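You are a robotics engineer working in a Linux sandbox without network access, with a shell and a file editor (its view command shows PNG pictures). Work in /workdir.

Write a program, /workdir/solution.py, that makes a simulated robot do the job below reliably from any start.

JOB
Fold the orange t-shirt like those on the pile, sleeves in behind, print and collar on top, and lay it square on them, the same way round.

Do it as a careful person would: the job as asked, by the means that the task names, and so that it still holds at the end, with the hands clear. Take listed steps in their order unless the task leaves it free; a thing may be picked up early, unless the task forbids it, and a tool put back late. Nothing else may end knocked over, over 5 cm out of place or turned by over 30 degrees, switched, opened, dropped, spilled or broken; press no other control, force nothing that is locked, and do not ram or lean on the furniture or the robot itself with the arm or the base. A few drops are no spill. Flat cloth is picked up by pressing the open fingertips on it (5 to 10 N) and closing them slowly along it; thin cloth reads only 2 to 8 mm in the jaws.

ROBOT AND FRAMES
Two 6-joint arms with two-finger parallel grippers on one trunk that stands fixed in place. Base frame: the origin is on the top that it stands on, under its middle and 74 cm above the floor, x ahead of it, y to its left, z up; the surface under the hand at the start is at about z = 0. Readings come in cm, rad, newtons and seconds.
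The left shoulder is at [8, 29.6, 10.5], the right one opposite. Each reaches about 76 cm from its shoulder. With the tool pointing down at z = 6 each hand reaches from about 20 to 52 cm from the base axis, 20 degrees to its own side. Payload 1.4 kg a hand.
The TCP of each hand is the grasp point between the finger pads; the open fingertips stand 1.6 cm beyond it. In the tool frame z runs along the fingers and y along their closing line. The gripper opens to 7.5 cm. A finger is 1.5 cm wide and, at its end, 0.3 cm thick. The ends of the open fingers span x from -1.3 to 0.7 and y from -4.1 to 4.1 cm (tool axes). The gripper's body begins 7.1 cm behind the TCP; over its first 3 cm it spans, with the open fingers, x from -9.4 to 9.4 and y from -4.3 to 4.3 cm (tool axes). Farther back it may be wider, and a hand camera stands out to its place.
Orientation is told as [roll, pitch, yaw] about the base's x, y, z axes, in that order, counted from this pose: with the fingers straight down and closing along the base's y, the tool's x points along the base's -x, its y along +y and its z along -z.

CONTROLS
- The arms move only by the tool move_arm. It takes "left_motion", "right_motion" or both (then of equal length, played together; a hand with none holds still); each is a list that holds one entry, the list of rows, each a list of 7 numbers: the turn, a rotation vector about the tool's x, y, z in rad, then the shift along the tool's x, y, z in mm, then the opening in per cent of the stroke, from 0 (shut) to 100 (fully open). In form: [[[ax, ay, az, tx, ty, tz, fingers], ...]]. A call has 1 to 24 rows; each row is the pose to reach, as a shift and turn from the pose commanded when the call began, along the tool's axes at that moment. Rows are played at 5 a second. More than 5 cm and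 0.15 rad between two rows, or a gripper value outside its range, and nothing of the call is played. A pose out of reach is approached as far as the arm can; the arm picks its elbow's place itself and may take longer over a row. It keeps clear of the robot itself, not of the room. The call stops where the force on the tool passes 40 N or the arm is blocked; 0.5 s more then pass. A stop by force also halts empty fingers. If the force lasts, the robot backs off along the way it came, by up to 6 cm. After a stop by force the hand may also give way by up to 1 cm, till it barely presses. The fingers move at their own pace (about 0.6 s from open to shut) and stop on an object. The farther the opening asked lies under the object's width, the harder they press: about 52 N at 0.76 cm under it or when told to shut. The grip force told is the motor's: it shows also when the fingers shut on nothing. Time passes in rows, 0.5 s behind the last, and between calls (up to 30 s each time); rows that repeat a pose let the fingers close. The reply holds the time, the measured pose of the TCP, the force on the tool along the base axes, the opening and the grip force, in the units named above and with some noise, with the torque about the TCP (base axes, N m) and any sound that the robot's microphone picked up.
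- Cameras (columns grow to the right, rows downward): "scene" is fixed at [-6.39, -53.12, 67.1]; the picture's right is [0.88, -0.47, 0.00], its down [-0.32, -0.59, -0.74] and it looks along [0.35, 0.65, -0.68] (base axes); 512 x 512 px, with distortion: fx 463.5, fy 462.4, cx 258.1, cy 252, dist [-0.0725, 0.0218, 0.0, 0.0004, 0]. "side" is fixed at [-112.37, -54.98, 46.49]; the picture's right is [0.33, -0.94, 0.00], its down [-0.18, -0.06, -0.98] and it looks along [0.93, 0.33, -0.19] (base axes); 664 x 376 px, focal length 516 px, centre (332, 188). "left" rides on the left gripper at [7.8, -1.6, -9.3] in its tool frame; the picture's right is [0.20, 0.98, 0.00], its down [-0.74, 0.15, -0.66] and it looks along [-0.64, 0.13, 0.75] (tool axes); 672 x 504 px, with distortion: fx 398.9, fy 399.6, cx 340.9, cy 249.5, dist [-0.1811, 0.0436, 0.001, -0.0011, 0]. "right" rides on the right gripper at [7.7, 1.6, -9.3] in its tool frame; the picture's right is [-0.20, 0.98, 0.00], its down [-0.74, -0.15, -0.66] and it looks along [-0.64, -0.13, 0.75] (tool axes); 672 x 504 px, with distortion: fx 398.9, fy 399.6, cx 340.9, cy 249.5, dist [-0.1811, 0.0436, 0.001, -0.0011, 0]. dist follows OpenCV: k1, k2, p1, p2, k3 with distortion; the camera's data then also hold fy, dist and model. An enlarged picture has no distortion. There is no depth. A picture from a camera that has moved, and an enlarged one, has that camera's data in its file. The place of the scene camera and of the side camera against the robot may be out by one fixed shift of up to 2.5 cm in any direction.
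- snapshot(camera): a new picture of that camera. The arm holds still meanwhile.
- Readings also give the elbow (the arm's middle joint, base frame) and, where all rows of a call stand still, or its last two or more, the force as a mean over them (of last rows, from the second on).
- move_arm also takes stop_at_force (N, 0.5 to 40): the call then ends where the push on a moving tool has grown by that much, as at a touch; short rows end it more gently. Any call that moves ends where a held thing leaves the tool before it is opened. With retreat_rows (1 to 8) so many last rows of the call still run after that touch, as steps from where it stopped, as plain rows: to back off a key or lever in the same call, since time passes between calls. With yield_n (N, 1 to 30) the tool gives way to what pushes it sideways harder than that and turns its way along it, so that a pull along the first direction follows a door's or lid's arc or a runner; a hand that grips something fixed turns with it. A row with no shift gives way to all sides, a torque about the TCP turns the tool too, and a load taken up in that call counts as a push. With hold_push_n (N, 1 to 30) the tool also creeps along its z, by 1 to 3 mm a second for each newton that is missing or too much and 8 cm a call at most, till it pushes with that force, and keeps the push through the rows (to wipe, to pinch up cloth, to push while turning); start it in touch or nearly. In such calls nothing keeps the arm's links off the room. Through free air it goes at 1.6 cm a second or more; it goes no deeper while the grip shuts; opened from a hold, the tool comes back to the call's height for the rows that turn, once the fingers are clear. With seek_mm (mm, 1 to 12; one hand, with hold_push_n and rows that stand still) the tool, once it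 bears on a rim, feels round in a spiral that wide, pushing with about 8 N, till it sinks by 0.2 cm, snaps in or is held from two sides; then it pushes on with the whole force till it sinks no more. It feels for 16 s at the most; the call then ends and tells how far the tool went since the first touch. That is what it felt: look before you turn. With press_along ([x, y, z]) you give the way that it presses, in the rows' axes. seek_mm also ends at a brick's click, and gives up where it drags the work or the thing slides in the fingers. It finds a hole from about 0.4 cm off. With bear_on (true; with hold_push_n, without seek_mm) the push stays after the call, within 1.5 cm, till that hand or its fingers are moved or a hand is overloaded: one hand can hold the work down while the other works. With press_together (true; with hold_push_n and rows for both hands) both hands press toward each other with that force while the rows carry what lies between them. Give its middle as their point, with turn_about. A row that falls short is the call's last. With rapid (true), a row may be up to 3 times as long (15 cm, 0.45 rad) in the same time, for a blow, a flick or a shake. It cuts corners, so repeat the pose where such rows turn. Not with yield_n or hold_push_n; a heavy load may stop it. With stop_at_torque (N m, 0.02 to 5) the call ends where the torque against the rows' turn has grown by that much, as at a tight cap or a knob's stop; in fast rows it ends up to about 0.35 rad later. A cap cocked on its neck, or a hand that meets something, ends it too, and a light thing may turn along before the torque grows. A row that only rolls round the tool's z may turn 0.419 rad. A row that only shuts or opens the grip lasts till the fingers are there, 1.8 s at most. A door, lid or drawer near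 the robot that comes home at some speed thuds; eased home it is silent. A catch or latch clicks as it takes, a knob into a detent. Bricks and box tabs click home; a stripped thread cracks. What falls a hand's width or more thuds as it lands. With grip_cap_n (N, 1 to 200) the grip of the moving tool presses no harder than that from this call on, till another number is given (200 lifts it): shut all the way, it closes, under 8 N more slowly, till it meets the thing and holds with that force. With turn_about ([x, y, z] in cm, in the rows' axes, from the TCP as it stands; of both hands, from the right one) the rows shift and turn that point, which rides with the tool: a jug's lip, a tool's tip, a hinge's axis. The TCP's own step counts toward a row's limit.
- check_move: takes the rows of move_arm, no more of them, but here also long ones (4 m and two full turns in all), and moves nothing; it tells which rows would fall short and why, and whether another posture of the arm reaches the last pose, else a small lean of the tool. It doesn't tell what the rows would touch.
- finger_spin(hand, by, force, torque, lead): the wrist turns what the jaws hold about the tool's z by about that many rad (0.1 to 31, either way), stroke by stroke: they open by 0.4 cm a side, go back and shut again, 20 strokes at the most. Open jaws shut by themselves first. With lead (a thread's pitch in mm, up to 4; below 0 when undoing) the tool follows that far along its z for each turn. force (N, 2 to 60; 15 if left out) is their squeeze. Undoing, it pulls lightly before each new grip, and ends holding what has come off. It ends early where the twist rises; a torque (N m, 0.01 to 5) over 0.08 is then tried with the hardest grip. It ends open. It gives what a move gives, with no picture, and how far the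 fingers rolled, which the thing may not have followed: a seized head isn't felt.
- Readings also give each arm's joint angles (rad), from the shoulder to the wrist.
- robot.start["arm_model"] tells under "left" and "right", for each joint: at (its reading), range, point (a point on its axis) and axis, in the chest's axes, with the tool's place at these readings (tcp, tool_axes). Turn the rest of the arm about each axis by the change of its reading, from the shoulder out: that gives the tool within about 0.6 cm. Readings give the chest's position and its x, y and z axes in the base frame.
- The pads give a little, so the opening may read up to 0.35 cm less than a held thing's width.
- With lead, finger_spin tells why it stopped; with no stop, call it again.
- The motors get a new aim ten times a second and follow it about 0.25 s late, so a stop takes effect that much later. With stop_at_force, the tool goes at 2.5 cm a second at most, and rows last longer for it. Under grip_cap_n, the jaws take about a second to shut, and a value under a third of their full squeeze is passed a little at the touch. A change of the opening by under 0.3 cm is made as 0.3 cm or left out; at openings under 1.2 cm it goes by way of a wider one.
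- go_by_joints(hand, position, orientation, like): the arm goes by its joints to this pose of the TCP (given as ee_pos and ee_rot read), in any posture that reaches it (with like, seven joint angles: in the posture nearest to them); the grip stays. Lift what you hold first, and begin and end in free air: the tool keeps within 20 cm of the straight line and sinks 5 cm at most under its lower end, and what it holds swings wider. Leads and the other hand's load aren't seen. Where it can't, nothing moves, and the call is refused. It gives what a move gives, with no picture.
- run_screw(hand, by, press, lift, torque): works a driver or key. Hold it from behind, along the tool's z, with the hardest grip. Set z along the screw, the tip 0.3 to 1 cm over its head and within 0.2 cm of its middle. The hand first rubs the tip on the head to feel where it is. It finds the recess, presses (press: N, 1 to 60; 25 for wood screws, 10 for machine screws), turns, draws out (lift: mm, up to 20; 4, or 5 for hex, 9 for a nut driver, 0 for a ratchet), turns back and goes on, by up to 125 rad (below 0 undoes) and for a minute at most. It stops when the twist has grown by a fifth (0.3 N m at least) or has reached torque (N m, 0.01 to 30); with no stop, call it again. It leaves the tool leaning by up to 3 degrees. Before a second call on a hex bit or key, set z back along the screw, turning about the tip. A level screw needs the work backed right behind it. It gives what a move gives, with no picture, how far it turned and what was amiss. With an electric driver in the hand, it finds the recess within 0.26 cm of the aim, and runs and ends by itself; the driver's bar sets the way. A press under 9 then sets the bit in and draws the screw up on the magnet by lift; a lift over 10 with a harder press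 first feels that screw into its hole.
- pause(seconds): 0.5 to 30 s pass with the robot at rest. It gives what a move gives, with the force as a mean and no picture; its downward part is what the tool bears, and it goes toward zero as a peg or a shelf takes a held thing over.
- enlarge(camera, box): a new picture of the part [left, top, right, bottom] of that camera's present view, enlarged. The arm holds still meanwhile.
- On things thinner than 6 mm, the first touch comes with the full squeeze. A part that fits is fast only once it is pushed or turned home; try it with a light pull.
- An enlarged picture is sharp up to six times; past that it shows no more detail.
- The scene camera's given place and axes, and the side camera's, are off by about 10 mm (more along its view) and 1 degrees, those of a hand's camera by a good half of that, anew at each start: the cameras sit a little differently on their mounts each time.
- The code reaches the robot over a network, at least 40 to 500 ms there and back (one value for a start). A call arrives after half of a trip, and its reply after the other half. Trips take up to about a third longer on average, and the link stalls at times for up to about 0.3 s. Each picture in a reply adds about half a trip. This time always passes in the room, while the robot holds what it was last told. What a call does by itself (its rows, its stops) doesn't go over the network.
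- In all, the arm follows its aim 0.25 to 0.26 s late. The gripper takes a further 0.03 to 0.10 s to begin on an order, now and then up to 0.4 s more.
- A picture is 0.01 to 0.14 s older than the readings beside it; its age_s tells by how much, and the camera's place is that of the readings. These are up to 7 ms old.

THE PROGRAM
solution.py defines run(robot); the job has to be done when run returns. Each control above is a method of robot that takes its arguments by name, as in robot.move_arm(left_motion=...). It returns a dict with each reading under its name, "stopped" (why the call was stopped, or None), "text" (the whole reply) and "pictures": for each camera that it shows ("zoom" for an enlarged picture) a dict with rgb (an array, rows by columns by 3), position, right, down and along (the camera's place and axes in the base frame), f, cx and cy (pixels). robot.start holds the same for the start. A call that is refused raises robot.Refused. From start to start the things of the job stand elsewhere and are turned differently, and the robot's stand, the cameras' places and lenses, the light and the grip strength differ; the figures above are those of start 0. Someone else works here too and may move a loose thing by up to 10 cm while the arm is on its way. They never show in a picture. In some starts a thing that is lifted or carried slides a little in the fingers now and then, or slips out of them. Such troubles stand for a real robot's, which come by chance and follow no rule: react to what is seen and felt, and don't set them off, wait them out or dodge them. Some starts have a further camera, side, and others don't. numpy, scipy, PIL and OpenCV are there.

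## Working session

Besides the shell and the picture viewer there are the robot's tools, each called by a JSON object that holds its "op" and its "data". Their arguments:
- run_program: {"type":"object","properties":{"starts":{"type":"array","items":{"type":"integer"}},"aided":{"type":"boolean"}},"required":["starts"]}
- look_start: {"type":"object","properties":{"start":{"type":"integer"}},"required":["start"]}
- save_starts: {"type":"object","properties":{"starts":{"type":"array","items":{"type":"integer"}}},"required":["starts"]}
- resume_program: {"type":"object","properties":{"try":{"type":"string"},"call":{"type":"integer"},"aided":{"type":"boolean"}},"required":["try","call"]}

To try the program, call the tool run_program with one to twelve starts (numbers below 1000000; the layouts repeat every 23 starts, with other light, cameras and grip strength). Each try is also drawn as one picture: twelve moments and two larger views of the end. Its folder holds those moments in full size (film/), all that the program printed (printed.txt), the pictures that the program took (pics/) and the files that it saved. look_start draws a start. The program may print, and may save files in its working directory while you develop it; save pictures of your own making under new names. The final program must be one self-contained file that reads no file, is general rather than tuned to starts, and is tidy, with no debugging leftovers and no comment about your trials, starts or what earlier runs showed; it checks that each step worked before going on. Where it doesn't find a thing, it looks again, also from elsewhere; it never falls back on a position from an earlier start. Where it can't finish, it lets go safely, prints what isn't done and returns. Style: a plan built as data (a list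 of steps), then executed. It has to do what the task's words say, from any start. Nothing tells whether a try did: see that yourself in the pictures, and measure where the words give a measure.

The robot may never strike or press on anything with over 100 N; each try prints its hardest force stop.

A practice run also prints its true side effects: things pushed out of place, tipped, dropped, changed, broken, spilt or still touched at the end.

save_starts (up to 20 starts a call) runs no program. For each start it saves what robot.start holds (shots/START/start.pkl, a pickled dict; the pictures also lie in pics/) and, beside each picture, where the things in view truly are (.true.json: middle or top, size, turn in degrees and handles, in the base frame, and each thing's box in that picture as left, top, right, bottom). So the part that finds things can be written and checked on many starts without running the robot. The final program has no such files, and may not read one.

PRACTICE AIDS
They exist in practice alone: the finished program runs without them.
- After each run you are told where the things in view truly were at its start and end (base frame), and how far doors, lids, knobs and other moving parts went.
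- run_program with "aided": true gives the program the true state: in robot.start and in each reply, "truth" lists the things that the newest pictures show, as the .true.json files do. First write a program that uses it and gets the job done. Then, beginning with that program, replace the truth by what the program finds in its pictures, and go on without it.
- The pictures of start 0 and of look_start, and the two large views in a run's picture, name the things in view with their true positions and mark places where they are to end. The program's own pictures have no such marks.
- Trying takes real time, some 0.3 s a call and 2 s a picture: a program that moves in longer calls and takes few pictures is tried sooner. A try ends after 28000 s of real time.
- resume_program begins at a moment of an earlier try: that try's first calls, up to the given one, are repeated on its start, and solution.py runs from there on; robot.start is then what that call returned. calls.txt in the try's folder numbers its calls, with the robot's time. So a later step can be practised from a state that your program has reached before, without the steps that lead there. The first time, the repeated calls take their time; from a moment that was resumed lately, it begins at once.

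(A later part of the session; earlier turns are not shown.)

View /workdir/v/m.png

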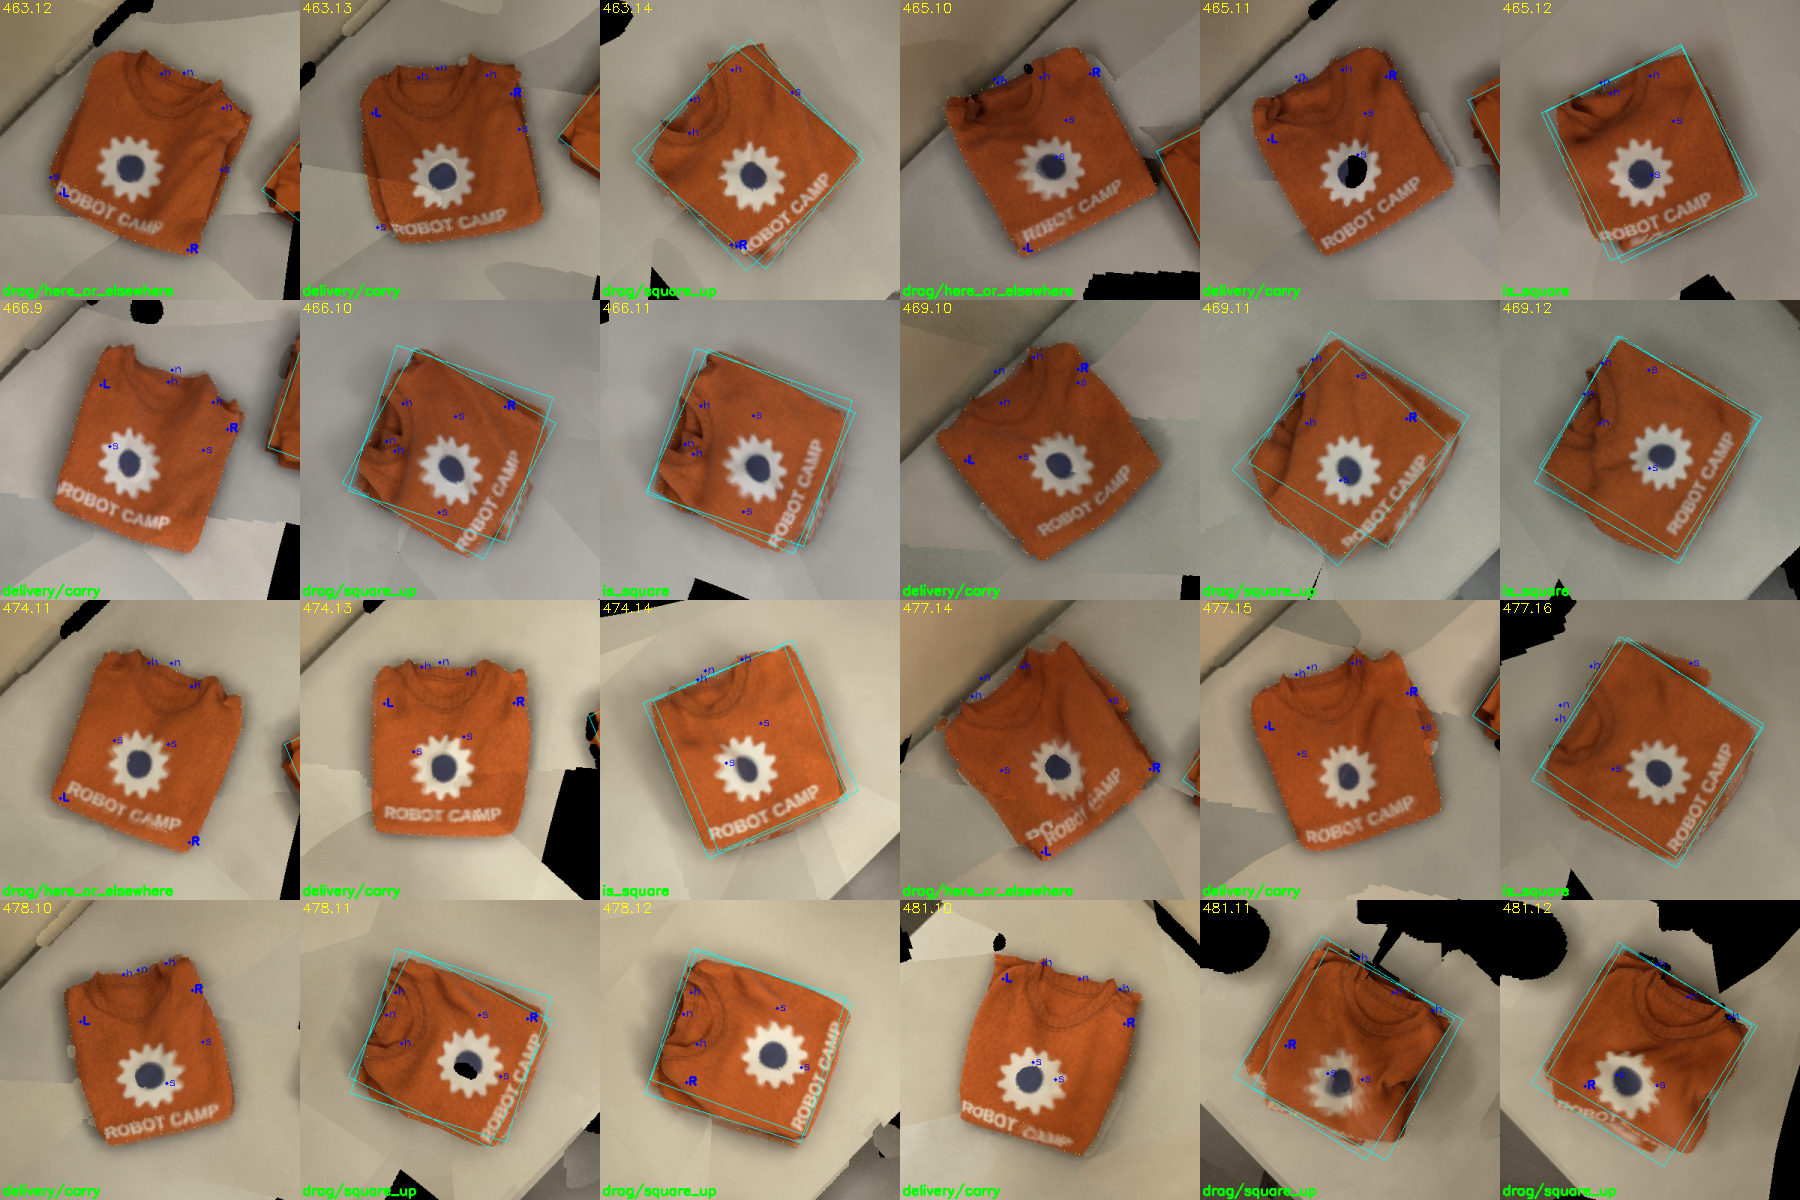

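```bash
cd /workdir && wc -l src/p*.py && cat src/p7_grip.py src/p8_moves.py
```

```text
   178 src/p1_body.py
   290 src/p2_motion.py
   121 src/p3_pictures.py
   135 src/p4_survey.py
   403 src/p5_eyes.py
   200 src/p6_shape.py
   263 src/p7_grip.py
   141 src/p8_moves.py
   114 src/p9_places.py
   298 src/pa_steps.py
    67 src/pb_plan.py
  2210 total


# ---------------------------------------------------------------- handling cloth

PINCH_FORCE, EMPTY_WIDTH, TAUT_LAG = 4.0, 0.11, 3.0


def stop(place, height, turn=0.0, lean=(0.0, 0.0), give=0.3, speed=15.0):
    """A point on the fingertips' path.

    The tool has turned about the vertical by `turn` and its fingers lean by the level vector `lean`.
    The hands may stray by about `give` cm together, and they get there at `speed` cm/s."""
    return np.array([*place[:2], height, turn, *lean, give, speed])


def upright(axes):
    """The tool's axes with the fingers swung straight down."""
    swing = unit(np.cross(axes[:, 2], -UP) + 1e-9) * np.arccos(np.clip(-axes[2, 2], -1, 1))
    return Rotation.from_rotvec(swing).as_matrix() @ axes


class Route:
    """Joint angles that take one or both hands along paths of stops, clear of the room and each other."""

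    def __init__(self, room, paths, starts, axes):
        self.room, self.hands, self.axes = room, list(paths), axes
        stops = np.stack([[stop(tip[:2], tip[2])] + list(paths[hand])
                          for hand in paths for tip in tip_of(hand, starts[hand])[:1]], 1)
        steps = np.diff(stops, axis=0)
        counts = np.maximum(np.linalg.norm(steps[..., :3], axis=-1) / 6, np.abs(steps[..., 3]) / 0.3).max(1).astype(int) + 1
        stages = np.array([start + step * (index + 1) / count
                           for start, step, count in zip(stops, steps, counts) for index in range(count)])
        self.aims, self.speeds = stages[..., :3], np.repeat(stops[1:, 0, 7], counts)
        self.give = np.minimum(stages[:, 0, 6:7], [99.0, 99.0, 1.5])
        leans = Rotation.from_rotvec(np.cross(at_height(stages[..., 4:6], 0.0), UP).reshape(-1, 3)).as_matrix()
        self.wishes = leans.reshape(len(stages), -1, 3, 3) @ spin(2, stages[..., 3]) @ [axes[hand] for hand in paths]
        first = np.array([starts[hand] for hand in paths])
        yaws = np.unwrap(bearing(np.concatenate([stops[:1], stages])[..., :2] - [ARM_BASE[hand] for hand in paths]), axis=0)
        joints = np.tile(first, (len(stages), 1, 1))
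        joints[..., 0] += yaws[1:] - yaws[0]
        joints[..., 5] = np.clip(joints[..., 5] + yaws[1:] - yaws[0] - stages[..., 3], -1.9, 1.9)
        for index, side in enumerate(SIDE[hand] for hand in paths):
            behind = (self.aims[:, index, :2] * [1, side] < 0).all(1) & (stops[0, index, 0] > 0)
            joints[behind, index] = ROUND_MAST_JOINTS * [side, 1, 1, 1, side, side]
        for _ in range(3):
            joints = self.improve(first, joints)
            position, _, leeway = self.measure(joints)
            halfway = self.measure(joints - np.diff(joints, axis=0, prepend=first[None]) / 2)[2].min(1)
            self.possible = leeway.min() > -0.8 and halfway.min() > -1.3 and np.abs(position).max() < 3.5
            if halfway.min() > min(leeway.min() - 0.5, -1.3):
                break
            leap = joints[max(halfway.argmin() - 4, 0):halfway.argmin() + 3]
            leap[:] = np.linspace(leap[0], leap[-1], len(leap))
        self.ways = {hand: joints[:, index] for index, hand in enumerate(paths)}
        ends = np.array([pose_of(hand, way[-1])[1] for hand, way in self.ways.items()])
        twists = Rotation.from_matrix(np.swapaxes(self.wishes[-1], 1, 2) @ ends).as_rotvec()[:, 2]
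        self.cost = (self.misfits(joints) ** 2).sum(-1).mean() / 10 + 0.45 * (twists ** 2).sum() / self.give[-1, 0]

    def measure(self, joints):
        """For each stage: the misses in position and in turn, both weighted, and the leeways in cm."""
        tips, balls, turn, leeway = [], [], [], []
        for index, hand in enumerate(self.hands):
            own = joints[..., index, :]
            tip, axes = tip_of(hand, own)
            tips.append(tip)
            balls.append(balls_of(hand, own, 1.0))
            turn += [3.0 * (axes - self.wishes[:, index])[..., 1], 2.0 * (axes - self.wishes[:, index])[..., 2]]
            leeway += [self.room.leeway(balls[-1]),
                       50 * (np.minimum(own - JOINT_LOW[hand], JOINT_HIGH[hand] - own) - 0.07)]
        misses = [tip - self.aims[:, index] for index, tip in enumerate(tips)]
        position = [miss / self.give for miss in misses]
        if len(tips) == 2:
            span = np.linalg.norm(self.aims[:, 0] - self.aims[:, 1], axis=-1)
            position += [(misses[0] - misses[1]) / self.give,
                         (np.linalg.norm(tips[0] - tips[1], axis=-1) - span)[..., None] / 0.2]
            leeway += [gaps(own, RADII, other, RADII) - 2.0 for own, other in (balls, balls[::-1])]
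        return [np.concatenate(part, -1) for part in (position, turn, leeway)]

    def misfits(self, joints):
        position, turn, leeway = self.measure(joints)
        return np.concatenate([position, turn, 2.0 * soft_excess(0.7 - leeway, 0.6)], -1)

    def improve(self, first, joints):
        """Damped Gauss-Newton steps on the misfits and on the joints' motion from stage to stage."""
        count, size = len(joints), first.size
        probes = 1e-4 * np.eye(size + 1, size, -1).reshape(-1, 1, *first.shape)
        weights = np.tile(4.0 * TRAVEL_WEIGHTS, len(first))
        motion = np.kron(np.eye(count) - np.eye(count, k=-1), np.diag(weights))
        for damping in np.geomspace(10, 300, 28):
            misfits = self.misfits(joints + probes)
            slopes = np.swapaxes(misfits[1:] - misfits[0], 0, 1) / 1e-4
            moved = (np.diff(joints, axis=0, prepend=first[None]).reshape(count, size) * weights).ravel()
            matrix = linalg.block_diag(*(slopes @ np.swapaxes(slopes, 1, 2) + damping * np.eye(size)))
            step = np.linalg.solve(matrix + motion.T @ motion, (slopes @ misfits[0][..., None]).ravel() + moved @ motion)
            step = step.reshape(joints.shape)
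            joints = joints - step / np.maximum(np.abs(step).max(-1, keepdims=True) * np.sqrt(damping), 1)
        return joints


class Grip:
    """A pinch at the cloth's edge that takes in `bite` cm of it, the path to take it along, and the way to leave it."""

    def __init__(self, edge, inward, path=(), away=(0.0, 0.0), bite=2.8, slack=0.3, opening=4.0, height=0.0, tilt=0.0,
                 advance=0.35, thickness=EMPTY_WIDTH):
        self.inward, self.path, self.away = unit(inward), path, np.array(away)
        self.slack, self.opening, self.height, self.tilt, self.thickness = slack, opening, height, tilt, thickness
        self.advance = advance * opening
        self.point, self.widest = edge + (bite - opening / 2) * self.inward, None

    def postures(self, hand, room, half_turn):
        """Ways to set both fingertips down, as joint angles high, low, down and shut, with their costs."""
        turns, leans = (values.ravel() for values in np.meshgrid(np.linspace(-1, 1, 5), np.radians(np.arange(-48, 49, 4))))
        yaws = bearing(self.inward) + turns * self.slack + (half_turn - 0.5) * np.pi
        axes = (spin(2, yaws) @ spin(0, (1 - 2 * half_turn) * self.tilt) @ spin(1, leans) @ TOOL_DOWN)[:, None]
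        tips = at_height(self.point + np.outer([0, 0, self.advance], self.inward), self.height + np.array([4.0, 0, 0]))
        joints, slack = joints_for(hand, tips - FINGER_BEYOND * axes[..., 2], axes)
        fingers = self.point + np.outer([-0.5, 0.5], self.opening * self.inward)
        good = (slack.min(1) > 0.07) & (self.height > 1.0 or room.clearance(fingers).min() > 1.5)
        joints = np.clip([[2.2, -1.2, 0], *np.eye(3)] @ joints[good], JOINT_LOW[hand] + 0.07, JOINT_HIGH[hand] - 0.07)
        crowding = room.crowding(balls_of(hand, joints[:, ::2], self.opening)).max(-1, initial=0)
        path = np.array([stop(self.point, 0.0)] + self.path)
        yaws = np.unwrap(bearing(path[:, :2] - ARM_BASE[hand]))
        rolls = joints[:, 2, 5:] + yaws - yaws[0] - path[:, 3]
        cost = (2.0 * leans[good] ** 2 + 0.4 * turns[good] ** 2 + 1.5 * crowding
                + (0.05 * rolls ** 2 + 2.0 * np.maximum(np.abs(rolls) - 1.6, 0) ** 2).max(1, initial=0))
        best = [index for index in np.argsort(cost) if crowding[index] < 0.8][:50]
        return joints[best], cost[best]


def pinch_choices(room, grips):
    """For grips given by hand, the best postures for each way round of the tools, as (cost, postures by hand)."""
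    for pair in itertools.product(*([grip.postures(hand, room, half) for half in (0, 1)] for hand, grip in grips.items())):
        ways, costs = zip(*pair)
        cost = costs[0]
        if len(grips) == 2:
            first, second = (balls_of(hand, way[:, ::2], grips[hand].opening) for hand, way in zip(grips, ways))
            crowding = arms_crowding(first[:, None], second[None], 4.0).max(-1, initial=0)
            cost = np.where(crowding < 4.0, costs[0][:, None] + costs[1] + 0.15 * crowding, np.inf)
        if np.isfinite(cost).any():
            picks = np.unravel_index(cost.argmin(), cost.shape)
            yield cost.min(), {hand: way[pick] for hand, way, pick in zip(grips, ways, picks)}


class Move:
    """The best way to take one of several sets of grips, each given by hand, along their paths."""

    def __init__(self, room, options, tries=5):
        choices = sorted(((cost, postures, grips) for grips in options for cost, postures in pinch_choices(room, grips)),
                         key=lambda choice: choice[0])
        self.cost = np.inf
        for cost, postures, grips in choices[:tries]:
            if cost > (self.cost + choices[0][0]) / 2 - 0.15:
                break
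            route = Route(room, {hand: grip.path for hand, grip in grips.items()},
                          {hand: way[3] + (way[1] - way[2]) / 2 for hand, way in postures.items()},
                          {hand: upright(pose_of(hand, way[3])[1]) for hand, way in postures.items()})
            if route.possible and cost + route.cost < self.cost:
                self.cost, self.grips, self.postures, self.route = cost + route.cost, grips, postures, route
        if not np.isfinite(self.cost):
            raise Failure("the arms do not reach or have no room for the move")


def possible(room, options):
    """The move for some sets of grips, if there is one."""
    try:
        return Move(room, options)
    except Failure:
        return None


def effort(room, options):
    move = possible(room, options)
    return move.cost if move else np.inf


def pinch(arms, move):
    """Press the open fingertips on the cloth, close them slowly along it and lift them a little."""
    grips, ways = move.grips, move.postures

    def pressing(hand, joints, force):
        return joints + push_offset(hand, joints, -force * UP)

    arms.travel({hand: ways[hand][0] if hand in grips else
                 arms.parking(hand, balls_of(other, np.concatenate([ways[other], move.route.ways[other]])), RADII + 4.0)
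                 for hand, other in OTHER.items()}, {hand: grip.opening for hand, grip in grips.items()})
    arms.play({hand: [way[1]] for hand, way in ways.items()})
    arms.trim(grips)
    arms.play({hand: [way[2], pressing(hand, way[2], PINCH_FORCE)] for hand, way in ways.items()}, 8.0)
    for rows in (7, 3, 3):
        with contextlib.suppress(Slip):
            arms.play({hand: [pressing(hand, way[3], PINCH_FORCE + 2)] for hand, way in ways.items()},
                      openings=dict.fromkeys(grips, 0.0), rows=rows)
            break
    arms.play({hand: [way[3], way[3] + (way[1] - way[2]) / 2] for hand, way in ways.items()})
    if any(arms.width(hand) < grip.thickness for hand, grip in grips.items()):
        raise Failure("a pinch took too little cloth")


def go_along(arms, paths, axes):
    """Take hands along paths from where they are, with their turns counted from some axes."""
    route = Route(arms.room, paths, arms.joints, axes)
    arms.play(route.ways, route.speeds)


def go_taut(arms, move, widest):
    """Go to the paths' second stops, part the hands till the cloth holds them back, and go on at that span."""
    paths = np.array([grip.path for grip in move.grips.values()])
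    middle, axes = paths[..., :3].mean(0), move.route.axes

    def apart(pose):
        return np.linalg.norm(pose("left")[0] - pose("right")[0])

    def go(stops, spans):
        paths[:, stops, :3] = middle[stops] + np.reshape(spans, (-1, 1)) / 2 * unit(paths[:, stops, :3] - middle[stops])
        go_along(arms, dict(zip(move.grips, paths[:, stops])), axes)

    span = min(apart(arms.pose) + 5.0, widest)
    go([0, 1], [span - 4.0, span])
    axes = {hand: spin(2, paths[0, 1, 3]) @ axes[hand] for hand in axes}
    paths[..., 3] = 0.0
    while span < widest and span - apart(arms.measured) < TAUT_LAG:
        span = min(apart(arms.measured) + TAUT_LAG + 2.0, widest)
        go([1], span)
    go(slice(2, None), apart(arms.measured) + np.r_[np.full(paths.shape[1] - 4, 1.0), 0.3, -0.3])


def release(arms, ways):
    """Open the fingers a little and draw them out of the cloth: backward, along a level way for each hand, and then up."""
    with contextlib.suppress(Failure):
        arms.play({}, openings=dict.fromkeys(ways, 2.5))
    paths = {}
    for hand, way in ways.items():
        tip, axes = arms.pose(hand)
        out = tip + 4.0 * unit(at_height(3.0 * way, 0.0) - axes[:, 2])
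        paths[hand] = [stop(place, place[2], give=give, speed=12) for place, give in ((out, 0.5), (out + 5 * UP, 2.0))]
    with contextlib.suppress(Failure):
        go_along(arms, paths, {hand: arms.pose(hand)[1] for hand in ways})


def perform(arms, move):
    """Make a move, and tell where the hands let go."""
    pinch(arms, move)
    widest = next(iter(move.grips.values())).widest
    if widest:
        go_taut(arms, move, widest)
    else:
        arms.play(move.route.ways, move.route.speeds)
    places = np.array([arms.measured(hand)[0][:2] for hand in move.grips])
    release(arms, {hand: grip.away for hand, grip in move.grips.items()})
    return places


def let_go(arms, place):
    """Lower whatever is held up onto a free place of the table, and take the hands off it."""
    tips = {hand: arms.pose(hand)[0] for hand in HANDS if arms.opening[hand] < STROKE - 0.5}
    if any(tip[2] > 10 and EMPTY_WIDTH < arms.width(hand) < 2.0 for hand, tip in tips.items()):
        middle, paths = np.mean(list(tips.values()), 0), {}
        for hand, tip in tips.items():
            goal = at_height(place, 0.0) + 13.0 * unit(tip - middle + 1e-6 * UP)
            paths[hand] = [stop(goal, tip[2], give=4), stop(goal, 8.0, give=4)]
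        go_along(arms, paths, {hand: upright(arms.pose(hand)[1]) for hand in tips})
    if tips:
        release(arms, dict.fromkeys(tips, np.zeros(2)))


# ---------------------------------------------------------------- the moves of folding
# Each gives sets of grips to choose from. The side that is folded first is the one at positive "out".

BITE, SMOOTH_SLIDE = 2.8, 2.2
FOLD_LINE_MIDDLE, FOLD_LINE_SPAN, FOLD_LINE_DROPS = 22.3, 40.5, (26.0, 36.5)


def either_way(grips):
    return [dict(zip(hands, grips)) for hands in (HANDS, HANDS[::-1])]


def end_grip(shirt, end, height=0.0):
    return Grip(end, shirt.inward(end), bite=3.2, slack=0.8, opening=4.5, height=height, advance=0.02 if height else 0.35)


def fold_line_grips(shirt, side, width):
    """Pairs of grips at the hem and the shoulder of a side, each with whether both lie on its fold line."""
    corner, (out, up) = side_ends(shirt, side)[0], side.axes

    def ridge(edge, inward):
        return Grip(shirt.nearest(edge) + 2.5 * inward, -out, bite=2.0, slack=0.5, advance=0.02)

    shoulder = ridge(side.on_table([width / 2 + 0.2, 45.0]), -up)
    hem = [corner - distance * out for distance in (HEM_CORNER[0] + 0.8 - width / 2, 13.0)]
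    if all(np.linalg.norm(shirt.nearest(point) - point) < 0.6 + 0.2 * np.linalg.norm(point - corner) for point in hem):
        yield (ridge(hem[0], up), shoulder), True
    yield (Grip(corner, shirt.inward(corner) + up, bite=3.0, slack=0.7), shoulder), False


def lay_out(grips, goal, drops, span=0.0, widest=None, trail=0.0):
    """Hang cloth up by one or two grips, given by hand, and lay it down toward a line.

    Under each grip it hangs down by one of the drops; two hands draw it taut, to the widest span at most.
    Its lower end trails some way over the table."""
    points, top = [grip.point for grip in grips.values()], max(drops)
    turn = wrap(goal.collar - bearing(points[-1] - points[0])) if span else 0.0
    grips = {hand: copy.copy(grip) for hand, grip in grips.items()}
    for grip, up, drop in zip(grips.values(), (-span / 2, span / 2), drops):
        grip.widest = widest
        grip.path = [stop(grip.point, 12 + 6 * grip.height, give=3, speed=18)] + [
            stop(goal.on_table([out, up]), z, turn, lean * goal.axes[0], give, speed) for out, z, lean, give, speed in (
                (6 - drop, top + 7, 0, 5, 25), (-5.5 - drop, top + 3.5 - trail, -0.2, 2.0, 15),
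                (-2 - min(drop, 0.68 * top), 0.68 * top, -0.3, 1.5, 18),
                (-4.5, 9, -0.5, 1.0, 20), (-1.2, 4, -0.7, 1.0, 13), (-1.2, 1.5, -0.8, 0.7, 12))]
    return [grips]


def folding(edge, inward, start, goal, land, splay=np.zeros(2)):
    """The grip that folds cloth over: the part in the air hangs straight down, and the pinch ends as its mirror image."""
    back, top = unit(start - goal), (np.linalg.norm(start - goal) + land) / 2
    turn, behind = -2 * wrap(bearing(inward) - bearing(-back)), inward - 2 * (inward @ back) * back
    return Grip(edge, inward, [stop(start, 2.5, speed=10),
                               stop(start - 0.85 * top * back, 0.85 * top, 0.35 * turn, splay, 0.9, 16),
                               stop(start - 1.15 * top * back, 0.85 * top, 0.65 * turn, splay + 0.2 * behind, 0.5, 12),
                               stop(goal, land, turn, splay + 0.45 * behind, 0.3, 12)], -behind)


def side_fold(shape, folds, corners):
    """Take the hem corner and the sleeve's end of the side that is still out, draw it smooth and fold it in."""
    def grip(corner, smooth, shift, slant, aside):
        held = mirrored(smooth) + [0, aside] + BITE * heading(slant)
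        return folding(corner + aside * shape.axes[1], heading(slant) @ shape.axes,
                       shape.on_table(held), shape.on_table(mirrored(held) + shift), 1.3)

    hems = [grip(corners[0], HEM_CORNER - [0.3, -0.3], [-0.9 - 2 * folds[0], -0.4], slant, 3.0 * (0.8 - slant))
            for slant in (0.15, 0.7)]
    sleeves = [grip(corners[1], SLEEVE_END - [1.0, 0.7], [-1.7 - 2 * folds[1], 0.6], slant, 0.0) for slant in (0.1, -0.6)]
    return [option for grips in itertools.product(hems, sleeves) for option in either_way(grips)]


def half_fold(strip, length, corners):
    """Take a strip's shoulders and lay them on its hem."""
    def grip(corner, sign, slant):
        way = -np.array([sign * np.sin(slant), np.cos(slant)])
        edge = strip.on_shirt(corner) + 3.0 * (0.8 - slant) * np.array([-0.92 * sign, 0.4])
        held = edge + BITE * way
        return folding(strip.on_table(edge), way @ strip.axes, strip.on_table(held),
                       strip.on_table([held[0] + 0.5 * sign, length - held[1] - 3.4]), 2.0, -0.4 * sign * strip.axes[0])

    choices = [[grip(corner, sign, slant) for slant in (0.2, 0.75)] for corner, sign in zip(corners, (-1, 1))]
    return [option for grips in itertools.product(*choices) for option in either_way(grips)]


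def folded(strip, length=LENGTH):
    """The axes of the packet that a strip becomes: from the middle of its fold, out to its left."""
    return Placement(strip.on_table([0, length / 2]), strip.collar + np.pi, -1)


def packet_grip(edge, inward, path, away, bite, height):
    """The grip that takes all layers of a packet at its side."""
    return Grip(edge, inward, path, away, bite, 0.3, bite + 1.5, height + 0.3, 0.08 if height else 0.12, thickness=0.45)


def part_way(shape, goal, pivot, share):
    """The placement at some share of the way to another, for which a point of the shirt goes straight."""
    collar = shape.collar + share * wrap(goal.collar - shape.collar)
    place = (1 - share) * shape.on_table(pivot) + share * goal.on_table(pivot)
    return Placement(Placement(place, collar, shape.sense).on_table(-pivot), collar, shape.sense)


def drag(shape, handles, goal, height=0.0):
    """Slide flat cloth to another place by handles: points of its rim, with the way into the cloth."""
    turn, middle, grips = wrap(goal.collar - shape.collar), handles[:, :2].mean(0), []
    for handle in handles:
        inward, path = unit(handle[2:]), []
        for share, z in ((0.15, 1.8), (0.4, 2.0), (0.7, 2.0), (0.95, 1.8), (1.0, 0.6)):
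            path.append(stop(part_way(shape, goal, middle, share).on_table(handle[:2] + (3.0 if height else 2.2) * inward),
                             1.15 * height + z, share * turn, speed=10))
        hold = shape.on_table(handle[:2]), inward @ shape.axes, path, -inward @ goal.axes
        grips.append(packet_grip(*hold, 4.0, height) if height else Grip(*hold, slack=0.5))
    return either_way(grips)


def hanging(point, slant):
    """For a packet that hangs at a slant: how far it reaches under a grip, and the way in which it is laid down."""
    way = np.array([-np.sin(slant), np.cos(slant)])
    return point @ way + abs(way[0]) * (abs(point[0]) + 1.5), way


def delivery(packet, corners, goal, slant, top, bite=4.5):
    """Take all layers of a packet near its open corners, hang it up and lay it down from its fold on."""
    turn, grips = wrap(goal.collar - packet.collar), {}
    for hand, corner in zip(HANDS, corners):
        inward = unit(np.array([-SIDE[hand], -0.2]))
        held, splay = packet.on_shirt(corner) + (bite - 0.8) * inward, -0.4 * SIDE[hand]
        (out, hang), (drop, way) = held, hanging(held, slant)
        path = [stop(packet.on_table([out, share * hang]), z, 0, [splay, lean] @ packet.axes, give, 12)
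                for share, z, lean, give in ((0.9, 0.4 * hang, 0, 1), (0.6, 0.85 * hang, 0.2, 2), (0.4, hang + 5, 0.3, 4))]
        for middle in (PASSAGE * [1, np.sign(goal.origin[1])] if goal.origin[0] < PASSAGE[1, 0]
                       else [(packet.on_table([0, 0.4 * hang]) + goal.origin) / 2]):
            halfway = Placement(middle, packet.collar + (turn - slant) / 2, packet.sense)
            path.append(stop(halfway.on_table([out, 0]), top + hang + 4, (turn - slant) / 2, [splay, 0.3] @ halfway.axes, 6, 16))
        path += [stop(goal.on_table(held - back * way), top + z, turn - share * slant,
                      [splay - share * slant, 0.3 * share] @ goal.axes, give, speed)
                 for back, z, share, give, speed in (
                     (drop, drop + 3, 1.0, 2, 16), (drop - 2.5, drop - 1, 1.0, 0.6, 7), (0.45 * drop, 0.65 * drop, 0.6, 0.6, 10),
                     (0.15 * drop, 0.35 * drop, 0.2, 0.6, 10), (0.0, 3.0, 0.0, 0.6, 8), (0.3, 1.2, 0.0, 0.6, 8))]
        grips[hand] = packet_grip(corner, inward @ packet.axes, path, -inward @ goal.axes, bite, 0.0)
    return [grips]
```

```bash
cd /workdir && cat src/p9_places.py
```

```text
# ---------------------------------------------------------------- choosing where to work
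# The costs take one placement or many at once.

def placements(cost, random, near=None, count=4):
    """Placements that cost little and differ from each other, as (cost, placement), the best first."""
    def placed(poses):
        return Placement(poses[..., :2], poses[..., 2], poses[..., 3])

    if near:
        poses = random.normal([*near.on_table([0, 15]), near.collar, near.sense], [12, 12, 0.8, 0], (4000, 4))
        poses[:, :2] -= 15 * heading(poses[:, 2])
    else:
        poses = np.c_[random.uniform([-5, -45, -np.pi], [65, 45, np.pi], (8000, 3)), random.choice([-1, 1], 8000)]
    costs, share = cost(placed(poses)), len(poses) // 40
    for spread in (3.0, 2.0, 1.0):
        more = np.repeat(poses[np.argsort(costs)[:share]], 8, 0)
        more += spread * random.normal(size=more.shape) * [1, 1, 0.04, 0]
        poses, costs, share = np.r_[poses, more], np.r_[costs, cost(placed(more))], 2 * share // 3
    for _ in range(count):
        best = poses[costs.argmin()]
        yield costs.min(), placed(best)
        costs = costs + 999 * (np.linalg.norm((poses - best) * [1, 1, 25, 9], axis=1) < 4.0)


def pair_awkwardness(room, first, second, heights=0.0):
    """The awkwardness of two tracks, with each given to the hand that suits it."""
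    return np.minimum(room.awkwardness(first, second, heights), room.awkwardness(second, first, heights))


def lay_out_cost(room, goal, hands, span, drop):
    """For laying out cloth that hangs `drop` cm down from one or two hands."""
    heights = np.array([drop + 1, drop / 2, 3])
    tracks = {hand: goal.on_table([[-drop, up], [-drop / 2, up], [0, up]]) for hand, up in zip(hands, (-span / 2, span / 2))}
    covered = goal.on_table(np.concatenate([box(np.clip(span, 16, 34), -drop, 0), box(span + 6, -4, 1)])[:, ::-1])
    if len(hands) == 2:
        return room.overlap(covered) + room.awkwardness(**tracks, heights=heights)
    return room.overlap(covered) + room.strain(hands[0], tracks[hands[0]], heights).sum(-1)


def packet_cost(room, packet, width):
    """For taking a packet near its open corners."""
    grips = np.array([[width / 2, PACKET_HOLD], [width / 2 - 3, 8.0]])
    return (room.awkwardness(packet.on_table(grips), packet.on_table(mirrored(grips)), [0, 22])
            + 30.0 * soft_excess(np.abs(wrap(packet.collar - room.pile.collar)) - 1.2, 0.15) ** 2)


def strip_cost(room, strip, width):
    """For the half fold and for the grip after it."""
    track = np.array([[width / 2 - 1.5, up] for up in (LENGTH - 2, LENGTH / 2, 1.5)])
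    return (pair_awkwardness(room, strip.on_table(track), strip.on_table(mirrored(track)), [0, 20, 0.3])
            + np.sqrt(1 + packet_cost(room, folded(strip), width)))


def half_open(width):
    """Points on and in the shirt with its first side folded in."""
    return np.concatenate([np.minimum(PATTERN[::4], [width / 2, 99]), box(14, 6, 40) - [3, 0]])


def free_tracks(shape, width):
    """The tracks of the hem corner and of the sleeve's end when the second side is folded in."""
    return [shape.on_table(mirrored([corner, [width / 2, up]])) for corner, up in ((HEM_CORNER, 2), (SLEEVE_END, 42))]


def spread_cost(room, shape, width, hands):
    """For laying the shirt out by hem and shoulder, held in these hands, folding its other side and turning its collar to the robot."""
    tracks = (shape.on_table([[out + width / 2, up] for out in (-4 - drop, -26, -10, 0)])
              for up, drop in zip((2, 42), FOLD_LINE_DROPS))
    return (room.awkwardness(**dict(zip(hands, tracks)), heights=[39, 25, 13, 2])
            + 1.5 * room.awkwardness(**dict(zip(hands, free_tracks(shape, width))))
            + room.overlap(shape.on_table(half_open(width))) + 3.0 * np.abs(wrap(shape.collar - np.pi)))


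def drags(room, shape, handles, cost, random, care):
    """Places that cost less, to which flat cloth can be drawn without pushing any of it, as (handles, goal)."""
    def total(goal, pair):
        stages = [part_way(shape, goal, handles[list(pair), :2].mean(0), share).on_table(handles[:, :2])
                  for share in (0.0, 0.33, 0.67, 1.0)]
        start, end = stages[0], stages[-1]
        way = np.linalg.norm(end - start, axis=-1)
        pulled = np.maximum(*(((end - start) * unit((start + end)[..., [index], :] - start - end + 1e-9)).sum(-1)
                              for index in pair))
        pushed = np.delete(np.maximum(0.85 * way - pulled, 0), pair, -1)
        tracks = (np.stack([stage[..., index, :] for stage in stages], -2) for index in pair)
        return (cost(goal) + pair_awkwardness(room, *tracks, [0, 1, 1, 1]) + care * (pushed ** 2).sum(-1)
                + 0.1 * way.max(-1))

    pairs = sorted(itertools.combinations(range(len(handles)), 2),
                   key=lambda pair: pair_awkwardness(room, *shape.on_table(handles[list(pair), :2])[:, None]))
    found = [(value, handles[list(pair)], goal) for pair in pairs[:14]
             for value, goal in placements(lambda goal: total(goal, pair), random, shape)]
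    return [entry[1:] for entry in sorted(found, key=lambda entry: entry[0])[:12]]


def square_on(pile, size):
    return Placement(pile.centre - size[1] / 2 * pile.axes[1], pile.collar, -1)


def landing(pile, size, shift):
    """Where to lay the packet, on the pile but for a shift, and at what slant, for both arms to come nearest to that."""
    def within_reach(slant):
        goal = square_on(pile, size)
        goal.origin += shift
        for hand, (share, reach, round_mast) in itertools.product(HANDS, ((0.87, 76.6, [-22.4, 8.5]), (0.0, 78.1, [-14.8, 8.5]))):
            held = np.array([SIDE[hand] * (size[0] / 2 - 3.6), PACKET_HOLD - 0.7])
            tip = goal.on_table(held - share * np.multiply(*hanging(held, slant)))
            out, across = tip - ARM_BASE[hand], np.array([1, -SIDE[hand]])
            goal.origin -= max(np.linalg.norm(out) - reach, 0) * unit(out)
            if tip[0] < 0 < pile.centre[1] * across[1]:
                goal.origin += np.maximum(round_mast - tip * across, 0) * across
        return np.linalg.norm(goal.origin - square_on(pile, size).origin - shift) + 2.0 * abs(slant), goal, slant

    return min(map(within_reach, np.linspace(-0.6, 0.6, 25)), key=lambda choice: choice[0])[1:]
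```

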